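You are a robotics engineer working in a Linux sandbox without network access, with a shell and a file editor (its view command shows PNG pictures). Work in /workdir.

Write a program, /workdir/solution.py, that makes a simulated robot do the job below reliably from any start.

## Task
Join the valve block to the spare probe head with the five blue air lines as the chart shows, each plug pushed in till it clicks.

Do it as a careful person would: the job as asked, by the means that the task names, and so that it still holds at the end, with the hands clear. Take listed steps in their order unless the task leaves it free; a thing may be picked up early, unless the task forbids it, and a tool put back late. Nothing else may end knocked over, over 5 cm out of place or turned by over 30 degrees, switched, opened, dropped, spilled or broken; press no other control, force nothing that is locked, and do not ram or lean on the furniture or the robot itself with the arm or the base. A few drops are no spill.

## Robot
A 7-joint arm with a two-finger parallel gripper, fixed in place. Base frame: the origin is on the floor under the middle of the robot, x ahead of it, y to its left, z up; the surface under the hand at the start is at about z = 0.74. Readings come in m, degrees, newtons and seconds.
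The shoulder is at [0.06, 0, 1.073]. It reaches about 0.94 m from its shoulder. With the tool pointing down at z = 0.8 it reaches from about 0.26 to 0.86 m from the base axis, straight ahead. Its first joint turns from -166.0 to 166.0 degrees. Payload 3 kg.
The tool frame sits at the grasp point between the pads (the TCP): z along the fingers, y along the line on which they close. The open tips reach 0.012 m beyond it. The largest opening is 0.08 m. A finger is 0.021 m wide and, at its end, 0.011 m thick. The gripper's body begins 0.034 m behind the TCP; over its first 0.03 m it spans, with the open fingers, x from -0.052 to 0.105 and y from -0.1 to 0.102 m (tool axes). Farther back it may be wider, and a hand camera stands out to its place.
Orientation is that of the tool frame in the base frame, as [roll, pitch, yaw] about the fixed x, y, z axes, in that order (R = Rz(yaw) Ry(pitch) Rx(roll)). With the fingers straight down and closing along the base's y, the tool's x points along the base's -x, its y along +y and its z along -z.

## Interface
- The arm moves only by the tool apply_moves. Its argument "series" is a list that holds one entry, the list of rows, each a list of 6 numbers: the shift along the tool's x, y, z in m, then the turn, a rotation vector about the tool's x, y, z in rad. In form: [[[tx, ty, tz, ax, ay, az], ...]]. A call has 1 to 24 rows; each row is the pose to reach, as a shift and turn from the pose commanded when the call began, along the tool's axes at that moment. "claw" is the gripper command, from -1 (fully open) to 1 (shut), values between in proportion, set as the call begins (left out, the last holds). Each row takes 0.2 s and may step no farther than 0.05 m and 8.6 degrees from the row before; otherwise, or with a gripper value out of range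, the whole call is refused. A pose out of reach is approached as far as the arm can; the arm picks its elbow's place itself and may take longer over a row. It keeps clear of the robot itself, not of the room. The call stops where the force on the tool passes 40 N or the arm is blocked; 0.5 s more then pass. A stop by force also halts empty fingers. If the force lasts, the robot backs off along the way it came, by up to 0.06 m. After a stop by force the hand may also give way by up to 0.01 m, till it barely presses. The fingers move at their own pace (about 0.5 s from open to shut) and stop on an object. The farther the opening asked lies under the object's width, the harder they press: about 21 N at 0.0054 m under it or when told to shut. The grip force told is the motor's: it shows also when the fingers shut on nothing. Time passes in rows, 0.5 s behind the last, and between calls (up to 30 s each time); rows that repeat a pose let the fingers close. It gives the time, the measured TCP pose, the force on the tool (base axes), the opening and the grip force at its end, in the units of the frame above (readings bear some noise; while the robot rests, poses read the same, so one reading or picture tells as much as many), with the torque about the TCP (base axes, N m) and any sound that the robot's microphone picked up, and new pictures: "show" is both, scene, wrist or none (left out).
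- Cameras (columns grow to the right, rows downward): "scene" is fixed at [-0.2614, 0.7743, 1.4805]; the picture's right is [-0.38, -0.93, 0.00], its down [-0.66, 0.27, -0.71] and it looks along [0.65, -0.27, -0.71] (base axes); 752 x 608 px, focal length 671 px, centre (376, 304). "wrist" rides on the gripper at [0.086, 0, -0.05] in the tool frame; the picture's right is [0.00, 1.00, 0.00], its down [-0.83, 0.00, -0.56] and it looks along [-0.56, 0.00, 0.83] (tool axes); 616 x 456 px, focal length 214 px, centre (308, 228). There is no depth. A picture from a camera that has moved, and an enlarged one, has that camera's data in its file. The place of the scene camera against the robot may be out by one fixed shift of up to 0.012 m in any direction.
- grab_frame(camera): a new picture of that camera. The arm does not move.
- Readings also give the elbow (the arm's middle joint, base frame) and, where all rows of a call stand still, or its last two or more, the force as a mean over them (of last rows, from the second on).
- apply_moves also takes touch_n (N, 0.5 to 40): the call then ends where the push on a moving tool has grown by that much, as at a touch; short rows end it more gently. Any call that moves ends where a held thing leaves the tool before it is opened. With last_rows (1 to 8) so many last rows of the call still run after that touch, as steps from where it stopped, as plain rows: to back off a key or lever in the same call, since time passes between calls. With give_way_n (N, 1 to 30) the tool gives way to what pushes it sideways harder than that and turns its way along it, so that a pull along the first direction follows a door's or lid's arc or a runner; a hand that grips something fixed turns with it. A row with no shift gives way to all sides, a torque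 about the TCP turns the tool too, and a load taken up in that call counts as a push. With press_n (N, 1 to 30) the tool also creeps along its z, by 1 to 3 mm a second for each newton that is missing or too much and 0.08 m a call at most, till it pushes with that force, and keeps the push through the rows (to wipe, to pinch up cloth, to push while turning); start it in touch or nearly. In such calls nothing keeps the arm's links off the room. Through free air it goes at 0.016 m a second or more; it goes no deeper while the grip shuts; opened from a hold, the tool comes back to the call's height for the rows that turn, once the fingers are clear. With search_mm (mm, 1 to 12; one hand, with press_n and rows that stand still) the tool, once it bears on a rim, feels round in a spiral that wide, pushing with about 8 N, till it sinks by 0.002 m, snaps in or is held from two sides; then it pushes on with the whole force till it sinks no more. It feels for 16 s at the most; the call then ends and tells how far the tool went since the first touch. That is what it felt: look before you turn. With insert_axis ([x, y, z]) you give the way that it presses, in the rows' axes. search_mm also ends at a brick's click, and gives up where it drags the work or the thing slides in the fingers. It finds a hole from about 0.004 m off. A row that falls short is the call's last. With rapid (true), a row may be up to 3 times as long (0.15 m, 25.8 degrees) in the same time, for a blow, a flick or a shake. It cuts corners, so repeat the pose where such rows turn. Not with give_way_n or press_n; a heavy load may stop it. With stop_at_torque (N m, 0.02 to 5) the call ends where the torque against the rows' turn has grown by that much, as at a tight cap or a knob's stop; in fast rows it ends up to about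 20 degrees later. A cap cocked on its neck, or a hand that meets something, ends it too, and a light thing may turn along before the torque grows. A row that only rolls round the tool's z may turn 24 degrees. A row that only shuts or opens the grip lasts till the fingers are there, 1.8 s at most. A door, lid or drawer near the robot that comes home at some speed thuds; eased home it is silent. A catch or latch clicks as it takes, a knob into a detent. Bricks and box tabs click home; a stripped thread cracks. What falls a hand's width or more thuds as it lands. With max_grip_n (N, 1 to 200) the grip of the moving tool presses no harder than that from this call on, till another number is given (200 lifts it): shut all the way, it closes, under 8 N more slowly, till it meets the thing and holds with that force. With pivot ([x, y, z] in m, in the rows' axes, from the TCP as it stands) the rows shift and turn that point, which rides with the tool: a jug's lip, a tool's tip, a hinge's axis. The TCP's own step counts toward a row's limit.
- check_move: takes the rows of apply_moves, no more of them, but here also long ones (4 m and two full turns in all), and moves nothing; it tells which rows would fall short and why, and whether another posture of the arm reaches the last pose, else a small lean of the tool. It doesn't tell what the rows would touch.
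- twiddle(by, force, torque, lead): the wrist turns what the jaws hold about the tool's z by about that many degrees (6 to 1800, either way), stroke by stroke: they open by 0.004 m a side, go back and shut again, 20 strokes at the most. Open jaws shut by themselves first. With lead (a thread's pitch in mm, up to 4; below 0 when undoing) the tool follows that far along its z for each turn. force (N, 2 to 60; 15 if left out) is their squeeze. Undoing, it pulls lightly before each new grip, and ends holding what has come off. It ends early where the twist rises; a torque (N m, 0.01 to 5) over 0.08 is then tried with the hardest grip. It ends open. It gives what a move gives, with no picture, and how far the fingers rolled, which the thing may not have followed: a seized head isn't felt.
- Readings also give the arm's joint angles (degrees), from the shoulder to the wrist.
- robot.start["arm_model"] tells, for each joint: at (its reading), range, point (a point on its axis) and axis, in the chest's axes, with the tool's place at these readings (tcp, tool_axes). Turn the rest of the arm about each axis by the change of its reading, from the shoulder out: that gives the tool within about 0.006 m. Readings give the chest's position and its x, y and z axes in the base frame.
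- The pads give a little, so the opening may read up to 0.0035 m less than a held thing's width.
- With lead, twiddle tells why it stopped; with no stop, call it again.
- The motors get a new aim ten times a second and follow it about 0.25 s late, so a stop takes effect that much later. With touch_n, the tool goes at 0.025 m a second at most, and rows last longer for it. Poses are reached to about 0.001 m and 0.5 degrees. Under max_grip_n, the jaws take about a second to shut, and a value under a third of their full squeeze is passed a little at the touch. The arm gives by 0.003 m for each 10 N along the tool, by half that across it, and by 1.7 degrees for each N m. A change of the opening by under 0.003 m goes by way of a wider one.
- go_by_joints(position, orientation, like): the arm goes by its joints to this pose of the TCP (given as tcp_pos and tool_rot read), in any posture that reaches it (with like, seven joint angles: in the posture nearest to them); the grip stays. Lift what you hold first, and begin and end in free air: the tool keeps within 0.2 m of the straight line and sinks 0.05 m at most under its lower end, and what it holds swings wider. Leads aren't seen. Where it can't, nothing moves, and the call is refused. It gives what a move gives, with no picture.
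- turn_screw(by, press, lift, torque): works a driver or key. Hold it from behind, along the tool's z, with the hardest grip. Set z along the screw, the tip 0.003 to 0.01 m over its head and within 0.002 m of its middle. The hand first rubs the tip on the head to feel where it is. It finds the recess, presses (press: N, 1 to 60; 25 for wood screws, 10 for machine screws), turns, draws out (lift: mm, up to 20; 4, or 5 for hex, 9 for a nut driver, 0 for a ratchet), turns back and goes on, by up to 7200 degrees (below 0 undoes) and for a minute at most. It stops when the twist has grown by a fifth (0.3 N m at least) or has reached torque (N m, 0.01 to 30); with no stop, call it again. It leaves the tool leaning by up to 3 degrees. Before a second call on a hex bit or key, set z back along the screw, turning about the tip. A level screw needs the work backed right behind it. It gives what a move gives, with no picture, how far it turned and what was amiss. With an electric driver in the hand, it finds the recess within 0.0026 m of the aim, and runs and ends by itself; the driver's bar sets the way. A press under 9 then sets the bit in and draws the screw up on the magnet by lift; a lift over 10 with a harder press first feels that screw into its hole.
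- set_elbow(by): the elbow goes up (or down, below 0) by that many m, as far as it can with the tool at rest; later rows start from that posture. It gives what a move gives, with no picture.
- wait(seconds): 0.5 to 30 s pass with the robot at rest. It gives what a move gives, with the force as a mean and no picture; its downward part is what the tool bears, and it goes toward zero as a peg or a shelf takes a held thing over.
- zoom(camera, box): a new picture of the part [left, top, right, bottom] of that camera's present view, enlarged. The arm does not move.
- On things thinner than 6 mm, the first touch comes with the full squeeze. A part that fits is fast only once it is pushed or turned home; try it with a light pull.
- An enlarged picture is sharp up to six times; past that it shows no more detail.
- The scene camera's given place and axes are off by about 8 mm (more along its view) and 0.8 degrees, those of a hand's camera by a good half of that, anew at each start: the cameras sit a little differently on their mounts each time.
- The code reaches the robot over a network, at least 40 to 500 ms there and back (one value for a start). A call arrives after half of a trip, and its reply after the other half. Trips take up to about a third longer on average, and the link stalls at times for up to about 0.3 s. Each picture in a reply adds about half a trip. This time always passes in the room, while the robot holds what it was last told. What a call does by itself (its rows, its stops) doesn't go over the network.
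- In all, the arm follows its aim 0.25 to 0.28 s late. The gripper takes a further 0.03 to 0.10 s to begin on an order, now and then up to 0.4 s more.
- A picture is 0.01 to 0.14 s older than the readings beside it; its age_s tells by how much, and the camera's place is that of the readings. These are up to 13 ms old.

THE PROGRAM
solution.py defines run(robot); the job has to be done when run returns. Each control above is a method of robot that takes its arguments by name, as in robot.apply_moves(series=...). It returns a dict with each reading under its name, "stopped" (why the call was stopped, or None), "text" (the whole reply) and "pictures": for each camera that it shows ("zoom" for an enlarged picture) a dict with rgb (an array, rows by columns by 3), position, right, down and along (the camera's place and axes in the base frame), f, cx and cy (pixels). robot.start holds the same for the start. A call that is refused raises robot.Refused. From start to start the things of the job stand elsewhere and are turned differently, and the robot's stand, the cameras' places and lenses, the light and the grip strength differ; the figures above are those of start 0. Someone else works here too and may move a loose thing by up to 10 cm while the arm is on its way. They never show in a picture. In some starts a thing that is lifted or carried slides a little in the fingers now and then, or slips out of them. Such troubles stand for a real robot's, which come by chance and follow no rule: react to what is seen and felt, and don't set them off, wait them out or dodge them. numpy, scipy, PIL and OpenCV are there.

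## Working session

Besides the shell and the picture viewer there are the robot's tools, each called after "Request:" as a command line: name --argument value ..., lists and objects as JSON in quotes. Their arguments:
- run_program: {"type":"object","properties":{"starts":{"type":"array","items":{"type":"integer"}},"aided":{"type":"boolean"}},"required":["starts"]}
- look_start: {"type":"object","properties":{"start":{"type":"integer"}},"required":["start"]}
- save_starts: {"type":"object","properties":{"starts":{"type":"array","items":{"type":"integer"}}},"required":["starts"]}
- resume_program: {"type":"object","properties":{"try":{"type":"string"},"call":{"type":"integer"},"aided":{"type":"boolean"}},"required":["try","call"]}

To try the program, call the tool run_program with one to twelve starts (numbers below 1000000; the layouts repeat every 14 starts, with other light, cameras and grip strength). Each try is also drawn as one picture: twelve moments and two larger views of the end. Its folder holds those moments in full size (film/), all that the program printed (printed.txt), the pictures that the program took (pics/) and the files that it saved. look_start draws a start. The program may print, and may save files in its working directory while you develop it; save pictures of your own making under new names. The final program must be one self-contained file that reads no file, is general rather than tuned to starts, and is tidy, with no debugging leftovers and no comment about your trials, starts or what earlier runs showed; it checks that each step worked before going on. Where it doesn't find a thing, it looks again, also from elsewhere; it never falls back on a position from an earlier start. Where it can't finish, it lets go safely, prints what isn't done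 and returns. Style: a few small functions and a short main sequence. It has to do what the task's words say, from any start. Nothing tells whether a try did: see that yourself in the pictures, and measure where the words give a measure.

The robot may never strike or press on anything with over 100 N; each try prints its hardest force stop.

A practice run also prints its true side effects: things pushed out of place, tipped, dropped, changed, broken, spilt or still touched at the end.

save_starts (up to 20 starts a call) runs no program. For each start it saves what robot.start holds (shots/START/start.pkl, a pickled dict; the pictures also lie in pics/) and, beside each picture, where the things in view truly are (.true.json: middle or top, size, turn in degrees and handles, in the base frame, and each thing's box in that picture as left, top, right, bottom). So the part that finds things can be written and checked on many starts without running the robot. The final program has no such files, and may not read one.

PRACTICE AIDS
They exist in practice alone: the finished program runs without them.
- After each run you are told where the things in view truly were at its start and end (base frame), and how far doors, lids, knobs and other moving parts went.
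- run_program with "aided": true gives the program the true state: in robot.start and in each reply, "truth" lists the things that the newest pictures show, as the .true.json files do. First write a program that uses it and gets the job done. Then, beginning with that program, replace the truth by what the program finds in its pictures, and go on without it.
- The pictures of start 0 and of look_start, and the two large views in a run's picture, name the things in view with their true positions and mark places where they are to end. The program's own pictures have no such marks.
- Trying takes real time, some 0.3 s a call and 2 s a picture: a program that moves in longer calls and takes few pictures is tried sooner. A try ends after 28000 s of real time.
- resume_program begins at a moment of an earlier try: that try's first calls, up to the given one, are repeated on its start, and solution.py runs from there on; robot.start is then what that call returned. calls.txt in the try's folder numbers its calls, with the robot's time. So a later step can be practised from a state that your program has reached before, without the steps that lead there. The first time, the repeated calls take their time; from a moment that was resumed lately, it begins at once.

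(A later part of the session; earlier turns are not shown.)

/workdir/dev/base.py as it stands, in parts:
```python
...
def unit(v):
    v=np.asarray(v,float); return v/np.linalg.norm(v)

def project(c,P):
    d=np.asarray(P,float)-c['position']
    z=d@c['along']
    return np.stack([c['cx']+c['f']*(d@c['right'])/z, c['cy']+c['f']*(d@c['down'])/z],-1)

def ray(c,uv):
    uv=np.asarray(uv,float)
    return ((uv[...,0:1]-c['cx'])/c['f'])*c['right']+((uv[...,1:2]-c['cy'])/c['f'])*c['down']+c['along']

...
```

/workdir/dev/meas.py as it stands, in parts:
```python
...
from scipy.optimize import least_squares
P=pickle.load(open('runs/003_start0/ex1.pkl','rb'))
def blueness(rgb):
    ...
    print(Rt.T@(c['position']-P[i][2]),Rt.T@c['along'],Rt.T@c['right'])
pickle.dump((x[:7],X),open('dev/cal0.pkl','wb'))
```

```bash
cd /workdir; cat > dev/meas2.py <<'EOF'
import sys; sys.path.insert(0,'dev')
from base import *
x,X=pickle.load(open('dev/cal0.pkl','rb'))
P=pickle.load(open('runs/003_start0/ex1.pkl','rb')); P2=pickle.load(open('runs/002_start0/ex1.pkl','rb'))
def cam(e):
    c=dict(e[1]); Rt=Rot.from_euler('xyz',e[3],degrees=True).as_matrix()
    dR=Rt@Rot.from_rotvec(x[3:6]).as_matrix()@Rt.T
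    c['position']=c['position']+Rt@x[:3]
    for k in('right','down','along'): c[k]=dR@c[k]
    return c
u=unit([1,-1,0]); v=unit([1,1,0]); Z=np.array([0,0,1.]); O=np.array([X[2,0],X[2,1],0.74]); B=np.stack([u,v,Z],1)
def ortho(c,z,u0,u1,v0,v1,s,grid=0.02):
    U,V=np.meshgrid(np.arange(u0,u1,s),np.arange(v1,v0,-s))
    W=O+U[...,None]*u+V[...,None]*v+z*Z
    uv=(project(c,W)-0.5).astype(np.float32)
    im=cv2.remap(c['rgb'][...,::-1].copy(),uv[...,0],uv[...,1],cv2.INTER_CUBIC)
    for a in np.arange(np.ceil(u0/grid)*grid,u1,grid):
        px=int((a-u0)/s); cv2.line(im,(px,0),(px,8),(0,0,255),1); cv2.putText(im,'%d'%round(a*1000),(px-10,20),0,0.35,(0,255,255),1)
        for b in np.arange(np.ceil(v0/grid)*grid,v1,grid): cv2.circle(im,(px,int((v1-b)/s)),1,(0,0,255),-1)
    for b in np.arange(np.ceil(v0/grid)*grid,v1,grid):
        py=int((v1-b)/s); cv2.putText(im,'%d'%round(b*1000),(2,py+4),0,0.35,(0,255,255),1)
    return im
def tri(pairs):
    A=np.zeros((3,3)); b=np.zeros(3)
    for c,uv in pairs:
        d=unit(ray(c,uv)); M=np.eye(3)-np.outer(d,d); A+=M; b+=M@c['position']
    return B.T@(np.linalg.solve(A,b)-O)
if __name__=='__main__':
    cv2.imwrite('v/a.png',ortho(cam(P[6]),0,-0.36,0.36,-0.30,0.2,0.0005,0.04))
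    cv2.imwrite('v/b.png',np.vstack([ortho(cam(P2[7]),0.0065,-0.24,-0.12,-0.16,-0.10,0.0001,0.005),ortho(cam(P2[7]),0.0065,-0.14,-0.02,-0.20,-0.14,0.0001,0.005)]))
EOF
python3 dev/meas2.py
```

```text
(no output)
```

View /workdir/v/a.png

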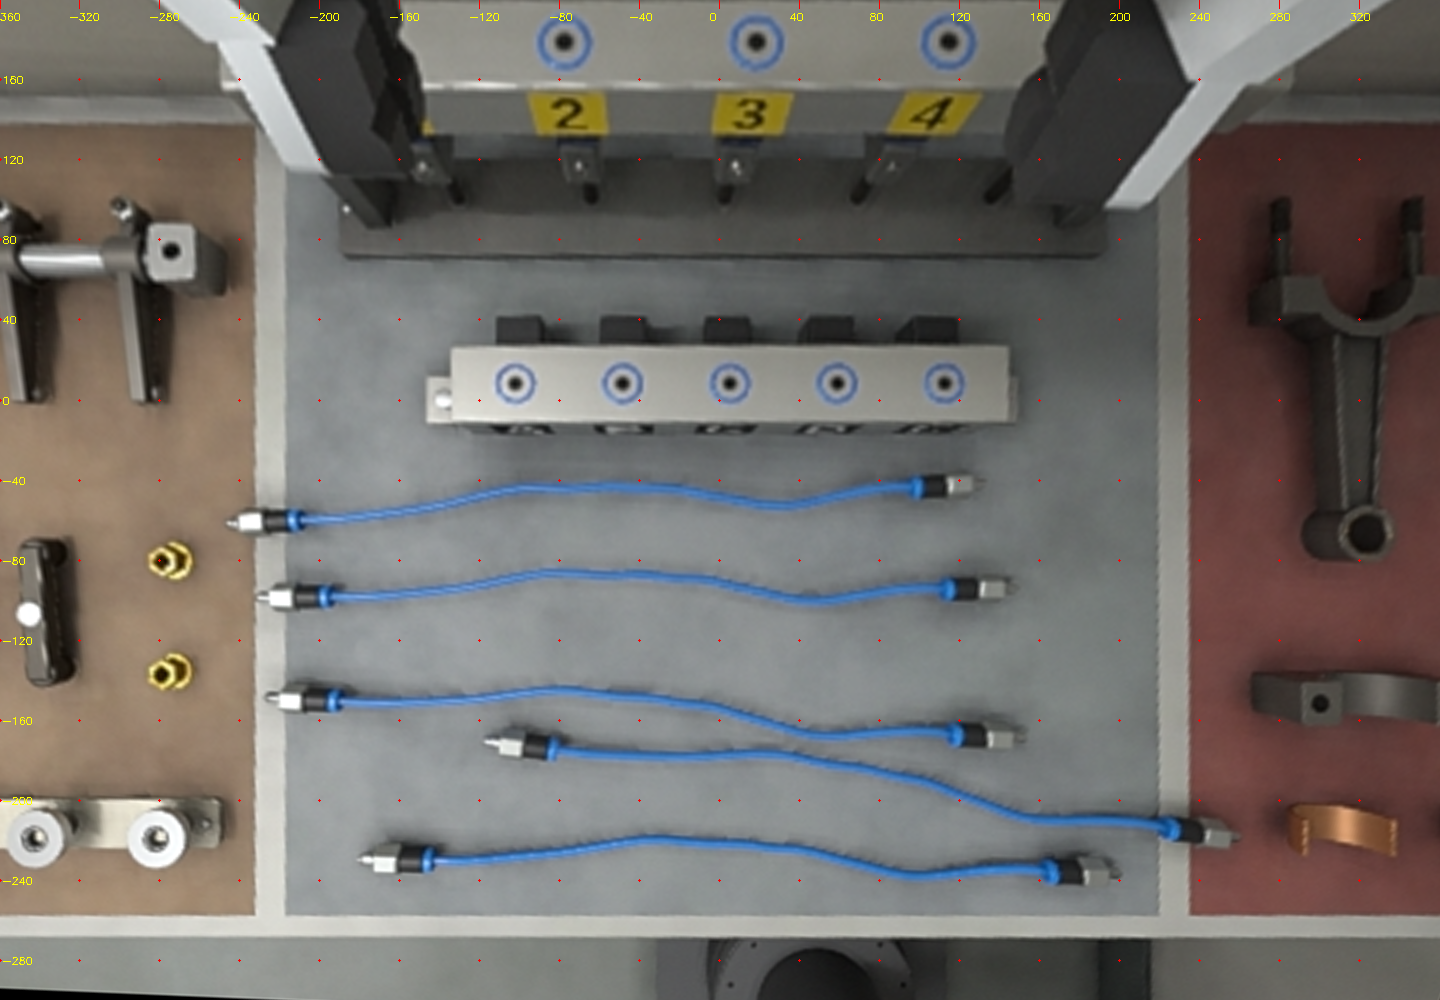

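View /workdir/v/b.png

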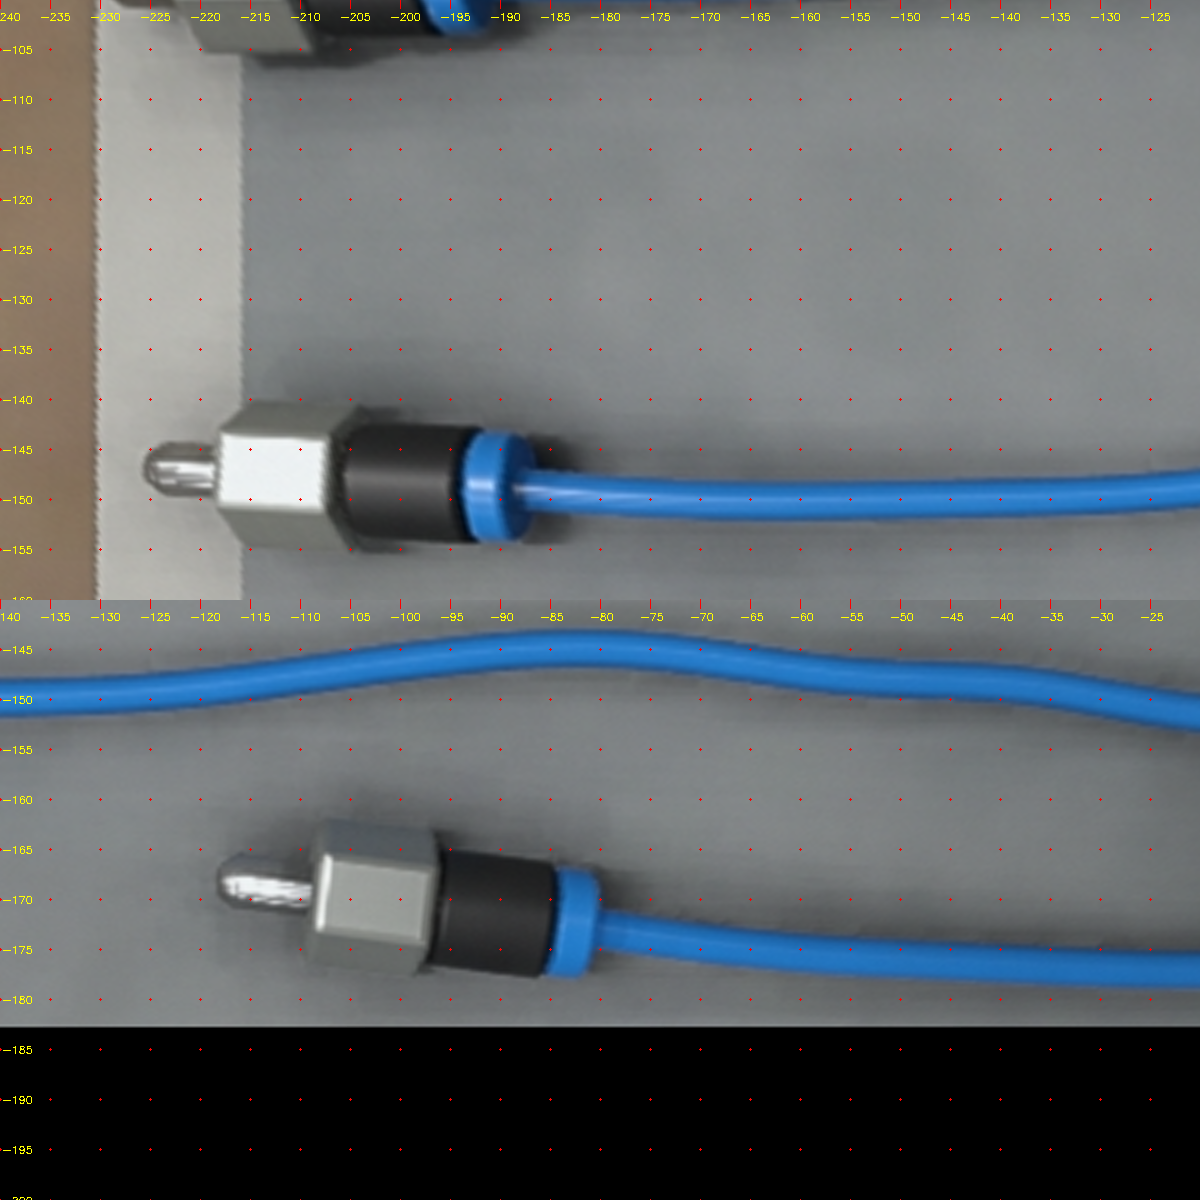

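```bash
cd /workdir; cat > dev/base.py <<'EOF'
import numpy as np, cv2, pickle, time
from scipy.spatial.transform import Rotation as Rot
Z=np.array([0,0,1.])
def pose_of(r):
    return np.array(r['tcp_pos'],float), Rot.from_euler('xyz', r['tool_rot'], degrees=True).as_matrix()

def unit(v):
    v=np.asarray(v,float); return v/np.linalg.norm(v)

def project(c,P):
    d=np.asarray(P,float)-c['position']
    z=d@c['along']
    return np.stack([c['cx']+c['f']*(d@c['right'])/z, c['cy']+c['f']*(d@c['down'])/z],-1)

def ray(c,uv):
    uv=np.asarray(uv,float)
    return ((uv[...,0:1]-c['cx'])/c['f'])*c['right']+((uv[...,1:2]-c['cy'])/c['f'])*c['down']+c['along']

def onplane(c,uv,z):
    d=ray(c,uv); return c['position']+d*((z-c['position'][2])/d[...,2:3])

def brief(r):
    return ' | '.join(l for l in r['text'].split('\n') if not l.startswith(('chest','elbow','joints allow')))

class Arm:
    def __init__(s,robot):
        s.robot=robot; s.r=robot.start; s.p,s.R=pose_of(s.r); s.pics=[]
        s.sc=robot.start['pictures'].get('scene') if 'pictures' in robot.start else None
    def move(s,p,R=None,step=0.04,ang=8.0,hold=0,say='',**kw):
        R=s.R if R is None else R
        p=np.asarray(p,float)
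        for _ in range(5):
            dp=s.R.T@(p-s.p); rv=Rot.from_matrix(s.R.T@R).as_rotvec()
            n=max(1,int(np.ceil(max(np.linalg.norm(dp)/step,np.degrees(np.linalg.norm(rv))/ang))))
            m=min(n,24-hold)
            rows=[list(np.r_[dp,rv]*(i+1)/n) for i in range(m)]
            if m==n: rows+=[rows[-1]]*hold
            s.r=s.robot.apply_moves(series=[rows],**kw)
            s.p,s.R=pose_of(s.r)
            if s.r['stopped'] or m==n: break
        print(say,'err',((s.p-p)*1000).round(1),np.degrees(Rot.from_matrix(s.R.T@R).magnitude()).round(1),brief(s.r))
        return s.r
    def fine(s,p,R=None,**kw):
        R=s.R if R is None else R
        s.move(p,R,**kw); return s.move(p,R,say='fine')
    def z(s,cam,box):
        r=s.robot.zoom(camera=cam,box=[int(b) for b in box]); p=r['pictures']['zoom']; s.pics.append((cam,p,s.r['tcp_pos'],s.r['tool_rot'])); return p
    def grab(s,cam):
        p=s.robot.grab_frame(camera=cam)['pictures'][cam]; s.pics.append((cam,p,s.r['tcp_pos'],s.r['tool_rot'])); return p
    def zat(s,cam,P,k):
        if cam=='scene':
            if s.sc is None: s.sc=s.grab('scene')
            full=s.sc; h,w=608,752
        else:
            h,w=456,616; R=s.R
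            full=dict(position=s.p+R@[0.0865,0,-0.05],right=R[:,1],down=R@[-0.827,0,-0.5626],along=R@[-0.5626,0,0.827],f=213.9,cx=308,cy=228)
        uv=project(full,P)
        x=np.clip(uv[0]-w/k/2,0,w-w/k); y=np.clip(uv[1]-h/k/2,0,h-h/k)
        return s.z(cam,[x,y,x+w/k,y+h/k])
    def save(s): pickle.dump(s.pics,open('ex1.pkl','wb'))
def toolR(z,x):
    z=unit(z); x=unit(np.asarray(x,float)-z*(z@np.asarray(x,float))); return np.stack([x,np.cross(z,x),z],1)
def gripR(d,up,al):
    al=np.radians(al); return toolR(-up*np.cos(al)+d*np.sin(al),d*np.cos(al)+up*np.sin(al))
EOF
cat > dev/mont.py <<'EOF'
import sys,pickle,cv2,numpy as np,glob
run=sorted(glob.glob('runs/*'))[-1] if sys.argv[1]=='last' else sys.argv[1]
P=pickle.load(open(run+'/ex1.pkl','rb'))
idx=[int(a) for a in sys.argv[3].split(',')] if len(sys.argv)>3 else range(len(P))
nc=int(sys.argv[2]); W=1500//nc; H=int(W*0.78)
ims=[]
for i in idx:
    im=cv2.resize(P[i][1]['rgb'][...,::-1],(W,H),interpolation=cv2.INTER_AREA); cv2.putText(im,str(i),(5,20),0,0.7,(0,0,255),2); ims.append(im)
while len(ims)%nc: ims.append(ims[0]*0)
cv2.imwrite('v/a.png',np.vstack([np.hstack(ims[k:k+nc]) for k in range(0,len(ims),nc)])); print(run,len(P))
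EOF
cat dev/base.py > solution.py; cat >> solution.py <<'EOF'

def run(robot):
    a=Arm(robot)
    u=unit([1,-1,0]); v=unit([1,1,0]); O=np.array([0.3698,0.6482,0.74])
    d=np.array([np.cos(np.radians(132)),np.sin(np.radians(132)),0]); c=np.array([0.096,0.601,0.7465])
    g=c-d*0.011
    R=gripR(d,Z,45); T=g+Z*0.0095
    a.move(T+Z*0.2,gripR(d,Z,0),claw=0.3)
    a.move(T+Z*0.03,R)
    a.zat('wrist',g,3)
    a.fine(T+Z*0.008,R)
    a.move(T-Z*0.006,R,step=0.002,touch_n=3,say='touch')
    a.move(a.p+Z*0.001,R)
    a.zat('scene',g,6)
    a.move(a.p,R,claw=1,hold=3,say='grip')
    p0,R0=a.p,a.R
    a.zat('scene',g,6); a.zat('wrist',g,4)
    gl=R0.T@(g-p0); dl=R0.T@d
    a.move(T+Z*0.08,R)
    a.zat('scene',a.p,3); a.zat('wrist',a.p+a.R@gl,4)
    R1=gripR(-Z,d,45)
    a.move(T+Z*0.12,R1)
    a.zat('scene',a.p,2); a.zat('wrist',a.p+a.R@gl,4)
    R2=gripR(-Z,-v,45)
    port=O-u*0.096+Z*0.036
    tipl=gl+dl*0.030
    a.move(port+Z*0.06-R2@tipl,R2)
    a.zat('scene',a.p,2); a.zat('wrist',a.p+a.R@gl,4)
    a.fine(port+Z*0.004-R2@tipl,R2)
    a.zat('scene',port,6); a.zat('wrist',port,4)
    a.save()
EOF
```

```text
(no output)
```

Request:
run_program --starts '[0]' --aided true

```text
start 0: the program ran to its end; ended at 34 s after 24 calls; force stops 0; side effects: al line1 a is still touched; picture: runs/004_start0/film.png
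truly, at the start (base frame, m): blue air line middle [0.216, 0.482, 0.743]; air line plug middle [0.096, 0.601, 0.746], turned 132.0 degrees; air line plug middle [0.33, 0.358, 0.746], turned 126.0 degrees; blue air line middle [0.285, 0.466, 0.743]; air line plug middle [0.179, 0.598, 0.746], turned 126.0 degrees; air line plug middle [0.385, 0.331, 0.746], turned 120.0 degrees; blue air line middle [0.234, 0.566, 0.743]; air line plug middle [0.12, 0.69, 0.746], turned 130.0 degrees; air line plug middle [0.345, 0.438, 0.746], turned 124.0 degrees; blue air line middle [0.275, 0.612, 0.743]; air line plug middle [0.152, 0.728, 0.746], turned 134.0 degrees; air line plug middle [0.393, 0.492, 0.746], turned 128.0 degrees; blue air line middle [0.295, 0.654, 0.743]; air line plug middle [0.168, 0.765, 0.746], turned 136.0 degrees; air line plug middle [0.418, 0.539, 0.746], turned 130.0 degrees; bearing shell middle [0.429, 0.292, 0.75], turned -45.0 degrees
truly, at the end (base frame, m): blue air line middle [0.334, 0.628, 0.798]; air line plug middle [0.299, 0.716, 0.797], turned 39.0 degrees; blue air line middle [0.285, 0.466, 0.743]; air line plug middle [0.179, 0.598, 0.746], turned 127.0 degrees; air line plug middle [0.385, 0.331, 0.746], turned 124.0 degrees; blue air line middle [0.234, 0.566, 0.743]; air line plug middle [0.12, 0.69, 0.746], turned 131.0 degrees; blue air line middle [0.275, 0.612, 0.743]; air line plug middle [0.152, 0.728, 0.746], turned 134.0 degrees; blue air line middle [0.295, 0.654, 0.743]; air line plug middle [0.168, 0.765, 0.746], turned 136.0 degrees; gold rocker nut middle [0.121, 0.785, 0.745], turned -45.0 degrees; gold rocker nut middle [0.082, 0.746, 0.745], turned -45.0 degrees; rocker shaft middle [0.181, 0.901, 0.753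], turned -45.0 degrees; valve bridge middle [0.06, 0.809, 0.748], turned -41.0 degrees; spring retainer middle [0.033, 0.689, 0.757], turned -45.0 degrees
: [0.02, 0.0, -0.01] | finger_gap: 0.0281 | finger_force: 0.1 | joint angles: [97.8, 38.4, -17.1, 118.7, 105.9, 42.2, 38.6]
touch err [ 1.1 -0.4  5.9] 0.3 time: 12.8 | tcp_pos: [0.1045, 0.5924, 0.7559] | tool_rot: [-179.6, -44.9, 131.7] | wrist_force: [0.1, -0.9, 0.4] | moment: [0.01, -0.04, -0.03] | finger_gap: 0.0284 | finger_force: 0.1 | joint angles: [97.4, 39.6, -16.6, 118.1, 106.8, 42.3, 37.8] | stopped in row 6: the force on the tool changed by as much as was asked; the commanded pose now lies on the row's line, as far along as the tool got
 err [1.3 0.6 0.1] 0.2 time: 14.0 | tcp_pos: [0.1058, 0.593, 0.757] | tool_rot: [179.8, -45.1, 132.2] | wrist_force: [-0.4, -0.3, -0.2] | moment: [0.01, 0.02, -0.01] | finger_gap: 0.0284 | finger_force: 0.2 | joint angles: [97.3, 39.5, -16.6, 118.1, 107.2, 42.3, 37.1]
grip err [-0.1  0.  -0.1] 0.2 time: 16.4 | tcp_pos: [0.1057, 0.593, 0.7569] | tool_rot: [179.8, -45.1, 132.2] | wrist_force: [-0.7, -0.1, -0.3] | mean force: [0.17, -0.19, 0.3] | moment: [-0.01, -0.03, -0.01] | finger_gap: 0.0106 | finger_force: 20.8 | joint angles: [97.3, 39.5, -16.6, 118.1, 107.2, 42.3, 37.1]
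 err [-1.6 -1.9  0.4] 0.5 time: 19.0 | tcp_pos: [0.1018, 0.5909, 0.8364] | tool_rot: [-179.9, -44.6, 131.7] | wrist_force: [0.5, -0.6, 0.5] | moment: [-0.02, -0.01, -0.05] | finger_gap: 0.0106 | finger_force: 20.9 | joint angles: [98.3, 27.5, -16.9, 123.8, 98.2, 38.6, 46.0]
 err [0.2 2.5 0.3] 0.3 time: 23.8 | tcp_pos: [0.1036, 0.5953, 0.8763] | tool_rot: [179.7, 44.8, 131.8] | wrist_force: [-1.1, -0.2, -0.5] | moment: [-0.01, -0.01, -0.02] | finger_gap: 0.0106 | finger_force: 20.3 | joint angles: [139.5, 71.4, -67.7, 82.7, 26.7, 91.5, 118.6]
 err [ 2.6 -1.4  0.6] 0.1 time: 28.6 | tcp_pos: [0.2958, 0.7086, 0.868] | tool_rot: [-180.0, 44.9, -135.1] | wrist_force: [-0.3, 0.0, 0.4] | moment: [0.01, -0.01, 0.01] | finger_gap: 0.0105 | finger_force: 21.2 | joint angles: [108.9, 52.0, -39.8, 105.0, 5.5, -4.0, 40.7]
 err [0.1 1.4 1.7] 0.1 time: 31.1 | tcp_pos: [0.2933, 0.7114, 0.8131] | tool_rot: [179.9, 45.0, -135.1] | wrist_force: [1.1, -0.5, 0.3] | moment: [-0.02, 0.04, -0.06] | finger_gap: 0.0105 | finger_force: 21.0 | joint angles: [107.4, 59.5, -38.0, 101.2, 7.3, -6.9, 42.9]
fine err [-1.  -0.7 -1.2] 0.1 time: 32.3 | tcp_pos: [0.2922, 0.7093, 0.8102] | tool_rot: [179.9, 44.9, -135.1] | wrist_force: [0.4, -0.1, 0.0] | moment: [0.0, -0.03, 0.0] | finger_gap: 0.0105 | finger_force: 20.9 | joint angles: [107.5, 59.6, -38.0, 101.6, 7.4, -7.2, 43.0]
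```

```bash
cd /workdir; cat $(ls -d runs/*|tail -1)/printed.txt; python3 dev/mont.py last 3
```

```text
 err [ 1.7 -0.6 -0.3] 0.2 time: 4.6 | tcp_pos: [0.1051, 0.5922, 0.9557] | tool_rot: [-179.8, 0.1, 132.1] | wrist_force: [-0.7, 0.2, 0.8] | moment: [-0.03, 0.02, -0.02] | finger_gap: 0.0281 | finger_force: 0.0 | joint angles: [131.9, 23.2, -49.3, 115.1, 22.5, 51.7, 118.5]
 err [-1.9  0.8  1.9] 0.3 time: 6.9 | tcp_pos: [0.1015, 0.5936, 0.7879] | tool_rot: [179.7, -45.2, 132.2] | wrist_force: [-1.0, 0.2, 0.9] | moment: [-0.02, -0.01, -0.03] | finger_gap: 0.0281 | finger_force: 0.0 | joint angles: [99.1, 35.1, -18.0, 120.5, 104.8, 41.5, 40.1]
 err [-2.3  1.1 -1.2] 0.2 time: 9.5 | tcp_pos: [0.1011, 0.5939, 0.7628] | tool_rot: [179.8, -45.1, 132.2] | wrist_force: [0.1, 0.2, -0.6] | moment: [0.03, 0.0, 0.01] | finger_gap: 0.0281 | finger_force: 0.1 | joint angles: [98.1, 38.7, -16.9, 118.5, 107.0, 42.0, 37.7]
fine err [ 1.1 -0.4  0.5] 0.3 time: 10.7 | tcp_pos: [0.1045, 0.5924, 0.7645] | tool_rot: [-179.6, -44.9, 131.8] | wrist_force: [0.3, -0.1, 0.2] | moment: [0.02, 0.0, -0.01] | finger_gap: 0.0281 | finger_force: 0.1 | joint angles: [97.8, 38.4, -17.1, 118.7, 105.9, 42.2, 38.6]
touch err [ 1.1 -0.4  5.9] 0.3 time: 12.8 | tcp_pos: [0.1045, 0.5924, 0.7559] | tool_rot: [-179.6, -44.9, 131.7] | wrist_force: [0.1, -0.9, 0.4] | moment: [0.01, -0.04, -0.03] | finger_gap: 0.0284 | finger_force: 0.1 | joint angles: [97.4, 39.6, -16.6, 118.1, 106.8, 42.3, 37.8] | stopped in row 6: the force on the tool changed by as much as was asked; the commanded pose now lies on the row's line, as far along as the tool got
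 err [1.3 0.6 0.1] 0.2 time: 14.0 | tcp_pos: [0.1058, 0.593, 0.757] | tool_rot: [179.8, -45.1, 132.2] | wrist_force: [-0.4, -0.3, -0.2] | moment: [0.01, 0.02, -0.01] | finger_gap: 0.0284 | finger_force: 0.2 | joint angles: [97.3, 39.5, -16.6, 118.1, 107.2, 42.3, 37.1]
grip err [-0.1  0.  -0.1] 0.2 time: 16.4 | tcp_pos: [0.1057, 0.593, 0.7569] | tool_rot: [179.8, -45.1, 132.2] | wrist_force: [-0.7, -0.1, -0.3] | mean force: [0.17, -0.19, 0.3] | moment: [-0.01, -0.03, -0.01] | finger_gap: 0.0106 | finger_force: 20.8 | joint angles: [97.3, 39.5, -16.6, 118.1, 107.2, 42.3, 37.1]
 err [-1.6 -1.9  0.4] 0.5 time: 19.0 | tcp_pos: [0.1018, 0.5909, 0.8364] | tool_rot: [-179.9, -44.6, 131.7] | wrist_force: [0.5, -0.6, 0.5] | moment: [-0.02, -0.01, -0.05] | finger_gap: 0.0106 | finger_force: 20.9 | joint angles: [98.3, 27.5, -16.9, 123.8, 98.2, 38.6, 46.0]
 err [0.2 2.5 0.3] 0.3 time: 23.8 | tcp_pos: [0.1036, 0.5953, 0.8763] | tool_rot: [179.7, 44.8, 131.8] | wrist_force: [-1.1, -0.2, -0.5] | moment: [-0.01, -0.01, -0.02] | finger_gap: 0.0106 | finger_force: 20.3 | joint angles: [139.5, 71.4, -67.7, 82.7, 26.7, 91.5, 118.6]
 err [ 2.6 -1.4  0.6] 0.1 time: 28.6 | tcp_pos: [0.2958, 0.7086, 0.868] | tool_rot: [-180.0, 44.9, -135.1] | wrist_force: [-0.3, 0.0, 0.4] | moment: [0.01, -0.01, 0.01] | finger_gap: 0.0105 | finger_force: 21.2 | joint angles: [108.9, 52.0, -39.8, 105.0, 5.5, -4.0, 40.7]
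 err [0.1 1.4 1.7] 0.1 time: 31.1 | tcp_pos: [0.2933, 0.7114, 0.8131] | tool_rot: [179.9, 45.0, -135.1] | wrist_force: [1.1, -0.5, 0.3] | moment: [-0.02, 0.04, -0.06] | finger_gap: 0.0105 | finger_force: 21.0 | joint angles: [107.4, 59.5, -38.0, 101.2, 7.3, -6.9, 42.9]
fine err [-1.  -0.7 -1.2] 0.1 time: 32.3 | tcp_pos: [0.2922, 0.7093, 0.8102] | tool_rot: [179.9, 44.9, -135.1] | wrist_force: [0.4, -0.1, 0.0] | moment: [0.0, -0.03, 0.0] | finger_gap: 0.0105 | finger_force: 20.9 | joint angles: [107.5, 59.6, -38.0, 101.6, 7.4, -7.2, 43.0]
runs/004_start0 12
```

View /workdir/v/a.png

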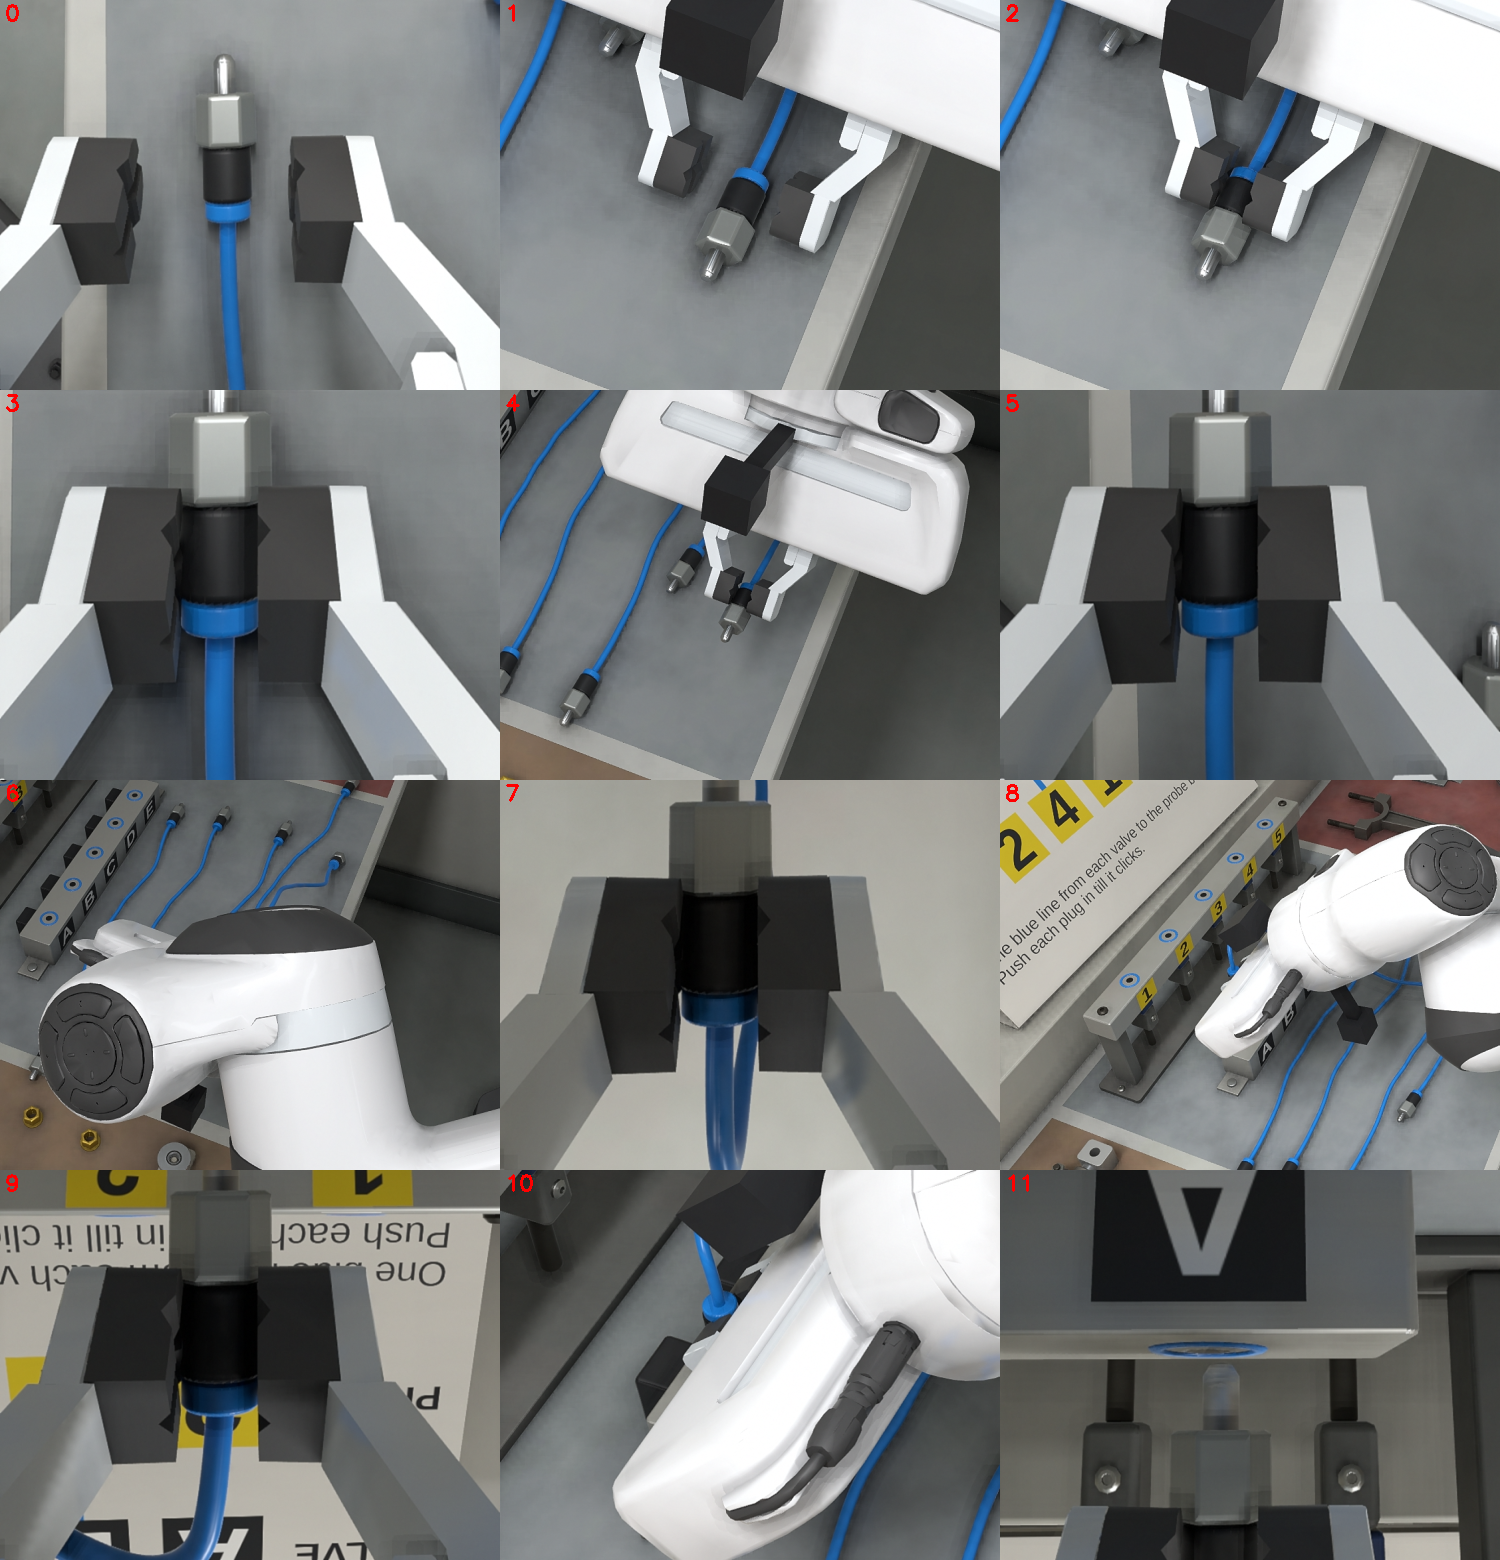

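```bash
cd /workdir; cat runs/004_start0/calls.txt | tail -5; cat dev/base.py > solution.py; cat >> solution.py <<'EOF'

def campose(c):
    Rc=np.stack([c['right'],c['down'],c['along']],1); return c['position'],Rc
def run(robot):
    print(robot.start.keys())
    r=robot.wait(seconds=1); print(brief(r))
    robot.start=r if False else robot.start
    class S: pass
    s=S(); s.start=r
    a=Arm(s); a.robot=robot
    u=unit([1,-1,0]); v=unit([1,1,0]); O=np.array([0.3698,0.6482,0.74]); port=O-u*0.096+Z*0.036
    for k in range(2):
        print(a.grab('wrist')['position']); print(brief(robot.wait(seconds=1)))
    def rel(dw,n=1,**kw):
        d=a.R.T@np.asarray(dw); r=robot.apply_moves(series=[[list(d*(i+1)/n)+[0,0,0] for i in range(n)]],**kw); a.r=r; a.p,_=pose_of(r); print('rel',np.round(dw,4),brief(r)); return r
    rel(Z*0.01); print(brief(robot.wait(seconds=1)))
    rel(-Z*0.01); print(brief(robot.wait(seconds=1)))
    rel(u*0.001); rel(-u*0.001);rel(v*0.001); rel(-v*0.001)
    rel(-Z*0.016,16,touch_n=4)
    a.zat('wrist',port,4)
    r=robot.apply_moves(series=[[[0]*6]*6],press_n=15,search_mm=4,insert_axis=list(a.R.T@-Z)); print(brief(r)); a.r=r;a.p,_=pose_of(r)
    a.zat('wrist',port,4)
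    print(brief(robot.wait(seconds=1)))
    rel([0,0,0],2,claw=0.4)
    a.zat('wrist',port,4)
    rel(-v*0.04+Z*0.04,3)
    a.grab('wrist'); a.zat('scene',port+Z*0.03,3)
    rel(-v*0.1+Z*0.2,8)
    a.grab('wrist'); a.zat('scene',port+Z*0.03-v*0.05,2)
    a.save()
EOF
```

```text
20 29.6 s zoom
21 31.1 s apply_moves
22 32.3 s apply_moves
23 32.9 s zoom
24 33.5 s zoom
```

Request:
resume_program --try "004_start0" --call 24 --aided true

```text
start 0: the program ran to its end; ended at 71 s after 27 calls; force stops 0; side effects: none; picture: runs/005_start0/film.png
truly, at the start (base frame, m): blue air line middle [0.216, 0.482, 0.743]; air line plug middle [0.096, 0.601, 0.746], turned 132.0 degrees; air line plug middle [0.33, 0.358, 0.746], turned 126.0 degrees; blue air line middle [0.285, 0.466, 0.743]; air line plug middle [0.179, 0.598, 0.746], turned 126.0 degrees; air line plug middle [0.385, 0.331, 0.746], turned 120.0 degrees; blue air line middle [0.234, 0.566, 0.743]; air line plug middle [0.12, 0.69, 0.746], turned 130.0 degrees; air line plug middle [0.345, 0.438, 0.746], turned 124.0 degrees; blue air line middle [0.275, 0.612, 0.743]; air line plug middle [0.152, 0.728, 0.746], turned 134.0 degrees; air line plug middle [0.393, 0.492, 0.746], turned 128.0 degrees; blue air line middle [0.295, 0.654, 0.743]; air line plug middle [0.168, 0.765, 0.746], turned 136.0 degrees; air line plug middle [0.418, 0.539, 0.746], turned 130.0 degrees; bearing shell middle [0.429, 0.292, 0.75], turned -45.0 degrees
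truly, at the end (base frame, m): blue air line middle [0.339, 0.628, 0.787]; air line plug middle [0.302, 0.716, 0.787], turned 39.0 degrees; air line plug middle [0.29, 0.49, 0.75], turned -149.0 degrees; blue air line middle [0.285, 0.466, 0.743]; air line plug middle [0.179, 0.598, 0.746], turned 127.0 degrees; air line plug middle [0.385, 0.331, 0.746], turned 122.0 degrees; blue air line middle [0.234, 0.566, 0.743]; air line plug middle [0.12, 0.69, 0.746], turned 135.0 degrees; air line plug middle [0.345, 0.438, 0.747], turned 130.0 degrees; blue air line middle [0.275, 0.612, 0.743]; air line plug middle [0.152, 0.728, 0.746], turned 134.0 degrees; blue air line middle [0.295, 0.654, 0.743]; air line plug middle [0.168, 0.765, 0.746], turned 136.0 degrees; air line plug middle [0.418, 0.539, 0.746], turned 130.0 degrees; spring retainer middle [0.033, 0.689, 0.757], turned -45.0 degrees; gold rocker nut middle [0.082, 0.746, 0.745], turned -45.0 degrees
 | tool_rot: [-180.0, 45.0, -135.1] | wrist_force: [-0.9, 0.3, -1.2] | moment: [0.0, -0.01, 0.01] | finger_gap: 0.0109 | finger_force: 20.8 | joint angles: [107.7, 59.9, -38.2, 101.4, 7.2, -7.2, 43.5]
rel [-0.0007 -0.0007 -0.    ] time: 50.1 | tcp_pos: [0.2926, 0.7096, 0.8079] | tool_rot: [-180.0, 45.0, -135.1] | wrist_force: [-1.1, -0.2, -0.5] | moment: [-0.02, -0.02, -0.02] | finger_gap: 0.0109 | finger_force: 20.3 | joint angles: [107.5, 60.0, -38.1, 101.4, 7.2, -7.3, 43.4]
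rel [-0.    -0.    -0.016] time: 52.2 | tcp_pos: [0.2917, 0.7087, 0.807] | tool_rot: [-180.0, 45.0, -135.1] | wrist_force: [-0.6, -0.2, 1.6] | moment: [0.01, -0.01, 0.02] | finger_gap: 0.0109 | finger_force: 21.1 | joint angles: [107.7, 60.1, -38.1, 101.6, 7.3, -7.5, 43.5] | stopped in row 6: the force on the tool changed by as much as was asked; the commanded pose now lies on the row's line, as far along as the tool got
time: 57.2 | tcp_pos: [0.2936, 0.7082, 0.7999] | tool_rot: [-179.2, 45.6, -134.8] | wrist_force: [-0.8, -1.3, -2.6] | mean force: [0.26, -1.7, 7.25] | moment: [-0.03, 0.0, -0.01] | finger_gap: 0.0108 | finger_force: 21.1 | joint angles: [108.4, 61.9, -39.0, 101.0, 8.1, -7.9, 44.0] | the tool went since the first touch: [0.0019, -0.0006, -0.007] | stopped in row 6: it sank and bears again, or is held from two sides; the commanded pose is now the measured one
time: 59.8 | tcp_pos: [0.2936, 0.7082, 0.7999] | tool_rot: [-179.2, 45.5, -134.8] | wrist_force: [-1.0, -2.4, -6.7] | mean force: [-0.55, -2.23, -6.77] | moment: [-0.1, 0.09, -0.01] | finger_gap: 0.0105 | finger_force: 20.5 | joint angles: [108.3, 61.8, -38.9, 101.0, 8.1, -7.8, 44.0]
rel [0 0 0] time: 62.2 | tcp_pos: [0.2936, 0.7084, 0.8001] | tool_rot: [-179.3, 45.4, -134.9] | wrist_force: [-0.7, -0.4, -0.6] | mean force: [-0.16, -0.14, -0.43] | moment: [-0.02, -0.02, 0.01] | finger_gap: 0.0246 | finger_force: 0.0 | joint angles: [108.2, 61.7, -38.8, 100.9, 8.0, -7.6, 43.9]
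rel [-0.0283 -0.0283  0.04  ] time: 64.4 | tcp_pos: [0.264, 0.6774, 0.839] | tool_rot: [-179.5, 45.8, -135.0] | wrist_force: [-0.4, 0.2, -0.1] | moment: [-0.02, -0.02, 0.02] | finger_gap: 0.0246 | finger_force: 0.1 | joint angles: [116.4, 54.2, -43.0, 112.6, 9.1, -9.5, 43.5]
rel [-0.0707 -0.0707  0.2   ] time: 69.0 | tcp_pos: [0.1879, 0.6081, 1.0381] | tool_rot: [-179.5, 45.8, -135.1] | wrist_force: [0.7, 0.8, 0.2] | moment: [-0.04, 0.01, 0.0] | finger_gap: 0.0246 | finger_force: 0.0 | joint angles: [160.4, 33.3, -80.9, 132.7, 8.3, 6.5, 39.1]
```

```bash
cd /workdir; cat $(ls -d runs/*|tail -1)/printed.txt | cut -c1-200 | head -18; python3 dev/mont.py last 3 1,2,3,4,5,6,7,8,0
```

```text
dict_keys(['stopped', 'text', 'time', 'tcp_pos', 'tool_rot', 'wrist_force', 'moment', 'finger_gap', 'finger_force', 'joint angles', 'elbow', 'chest position', 'chest axes', '4.00 times; it has an f, c
time: 34.1 | tcp_pos: [0.2926, 0.709, 0.8102] | tool_rot: [-180.0, 45.0, -135.1] | wrist_force: [-0.9, 0.2, 0.7] | mean force: [-0.16, -0.03, -0.33] | moment: [-0.01, 0.0, -0.01] | finger_gap: 0.0109 
[0.224  0.6409 0.7846]
time: 36.7 | tcp_pos: [0.2926, 0.709, 0.8102] | tool_rot: [-180.0, 45.0, -135.1] | wrist_force: [0.2, 0.6, 0.3] | mean force: [-0.19, -0.02, -0.48] | moment: [-0.01, -0.02, -0.04] | finger_gap: 0.0109
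[0.224  0.6409 0.7846]
time: 39.2 | tcp_pos: [0.2926, 0.709, 0.8103] | tool_rot: [-180.0, 45.0, -135.1] | wrist_force: [0.0, -0.5, -0.1] | mean force: [0.04, -0.15, 0.01] | moment: [0.0, 0.01, 0.03] | finger_gap: 0.0109 | f
rel [0.   0.   0.01] time: 40.4 | tcp_pos: [0.2911, 0.7106, 0.8199] | tool_rot: [-180.0, 44.9, -135.1] | wrist_force: [-0.1, 0.1, 0.3] | moment: [-0.01, 0.01, 0.01] | finger_gap: 0.0109 | finger_force
time: 42.3 | tcp_pos: [0.2915, 0.7101, 0.8198] | tool_rot: [-180.0, 45.0, -135.1] | wrist_force: [-0.1, -0.3, -0.2] | mean force: [-0.11, -0.07, -0.09] | moment: [-0.03, -0.02, 0.02] | finger_gap: 0.0
rel [-0.   -0.   -0.01] time: 43.4 | tcp_pos: [0.2913, 0.7102, 0.8094] | tool_rot: [179.9, 45.0, -135.2] | wrist_force: [-1.3, 0.0, 0.2] | moment: [-0.03, 0.0, -0.02] | finger_gap: 0.0108 | finger_for
time: 45.4 | tcp_pos: [0.2915, 0.7098, 0.809] | tool_rot: [-180.0, 45.0, -135.1] | wrist_force: [-0.3, 0.4, -0.7] | mean force: [0.23, -0.1, -0.34] | moment: [-0.01, -0.01, -0.01] | finger_gap: 0.0109
rel [ 0.0007 -0.0007  0.    ] time: 46.6 | tcp_pos: [0.2926, 0.7096, 0.8089] | tool_rot: [-180.0, 45.0, -135.1] | wrist_force: [0.7, -0.9, 0.6] | moment: [-0.03, 0.0, 0.01] | finger_gap: 0.0109 | fing
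rel [-0.0007  0.0007 -0.    ] time: 47.7 | tcp_pos: [0.2926, 0.7097, 0.8089] | tool_rot: [-180.0, 45.0, -135.1] | wrist_force: [0.9, -0.6, -0.2] | moment: [-0.03, 0.0, 0.0] | finger_gap: 0.0109 | fing
rel [0.0007 0.0007 0.    ] time: 48.9 | tcp_pos: [0.2916, 0.7099, 0.8091] | tool_rot: [-180.0, 45.0, -135.1] | wrist_force: [-0.9, 0.3, -1.2] | moment: [0.0, -0.01, 0.01] | finger_gap: 0.0109 | finger
rel [-0.0007 -0.0007 -0.    ] time: 50.1 | tcp_pos: [0.2926, 0.7096, 0.8079] | tool_rot: [-180.0, 45.0, -135.1] | wrist_force: [-1.1, -0.2, -0.5] | moment: [-0.02, -0.02, -0.02] | finger_gap: 0.0109 |
rel [-0.    -0.    -0.016] time: 52.2 | tcp_pos: [0.2917, 0.7087, 0.807] | tool_rot: [-180.0, 45.0, -135.1] | wrist_force: [-0.6, -0.2, 1.6] | moment: [0.01, -0.01, 0.02] | finger_gap: 0.0109 | finger
time: 57.2 | tcp_pos: [0.2936, 0.7082, 0.7999] | tool_rot: [-179.2, 45.6, -134.8] | wrist_force: [-0.8, -1.3, -2.6] | mean force: [0.26, -1.7, 7.25] | moment: [-0.03, 0.0, -0.01] | finger_gap: 0.0108 
time: 59.8 | tcp_pos: [0.2936, 0.7082, 0.7999] | tool_rot: [-179.2, 45.5, -134.8] | wrist_force: [-1.0, -2.4, -6.7] | mean force: [-0.55, -2.23, -6.77] | moment: [-0.1, 0.09, -0.01] | finger_gap: 0.01
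rel [0 0 0] time: 62.2 | tcp_pos: [0.2936, 0.7084, 0.8001] | tool_rot: [-179.3, 45.4, -134.9] | wrist_force: [-0.7, -0.4, -0.6] | mean force: [-0.16, -0.14, -0.43] | moment: [-0.02, -0.02, 0.01] | fin
runs/005_start0 10
```

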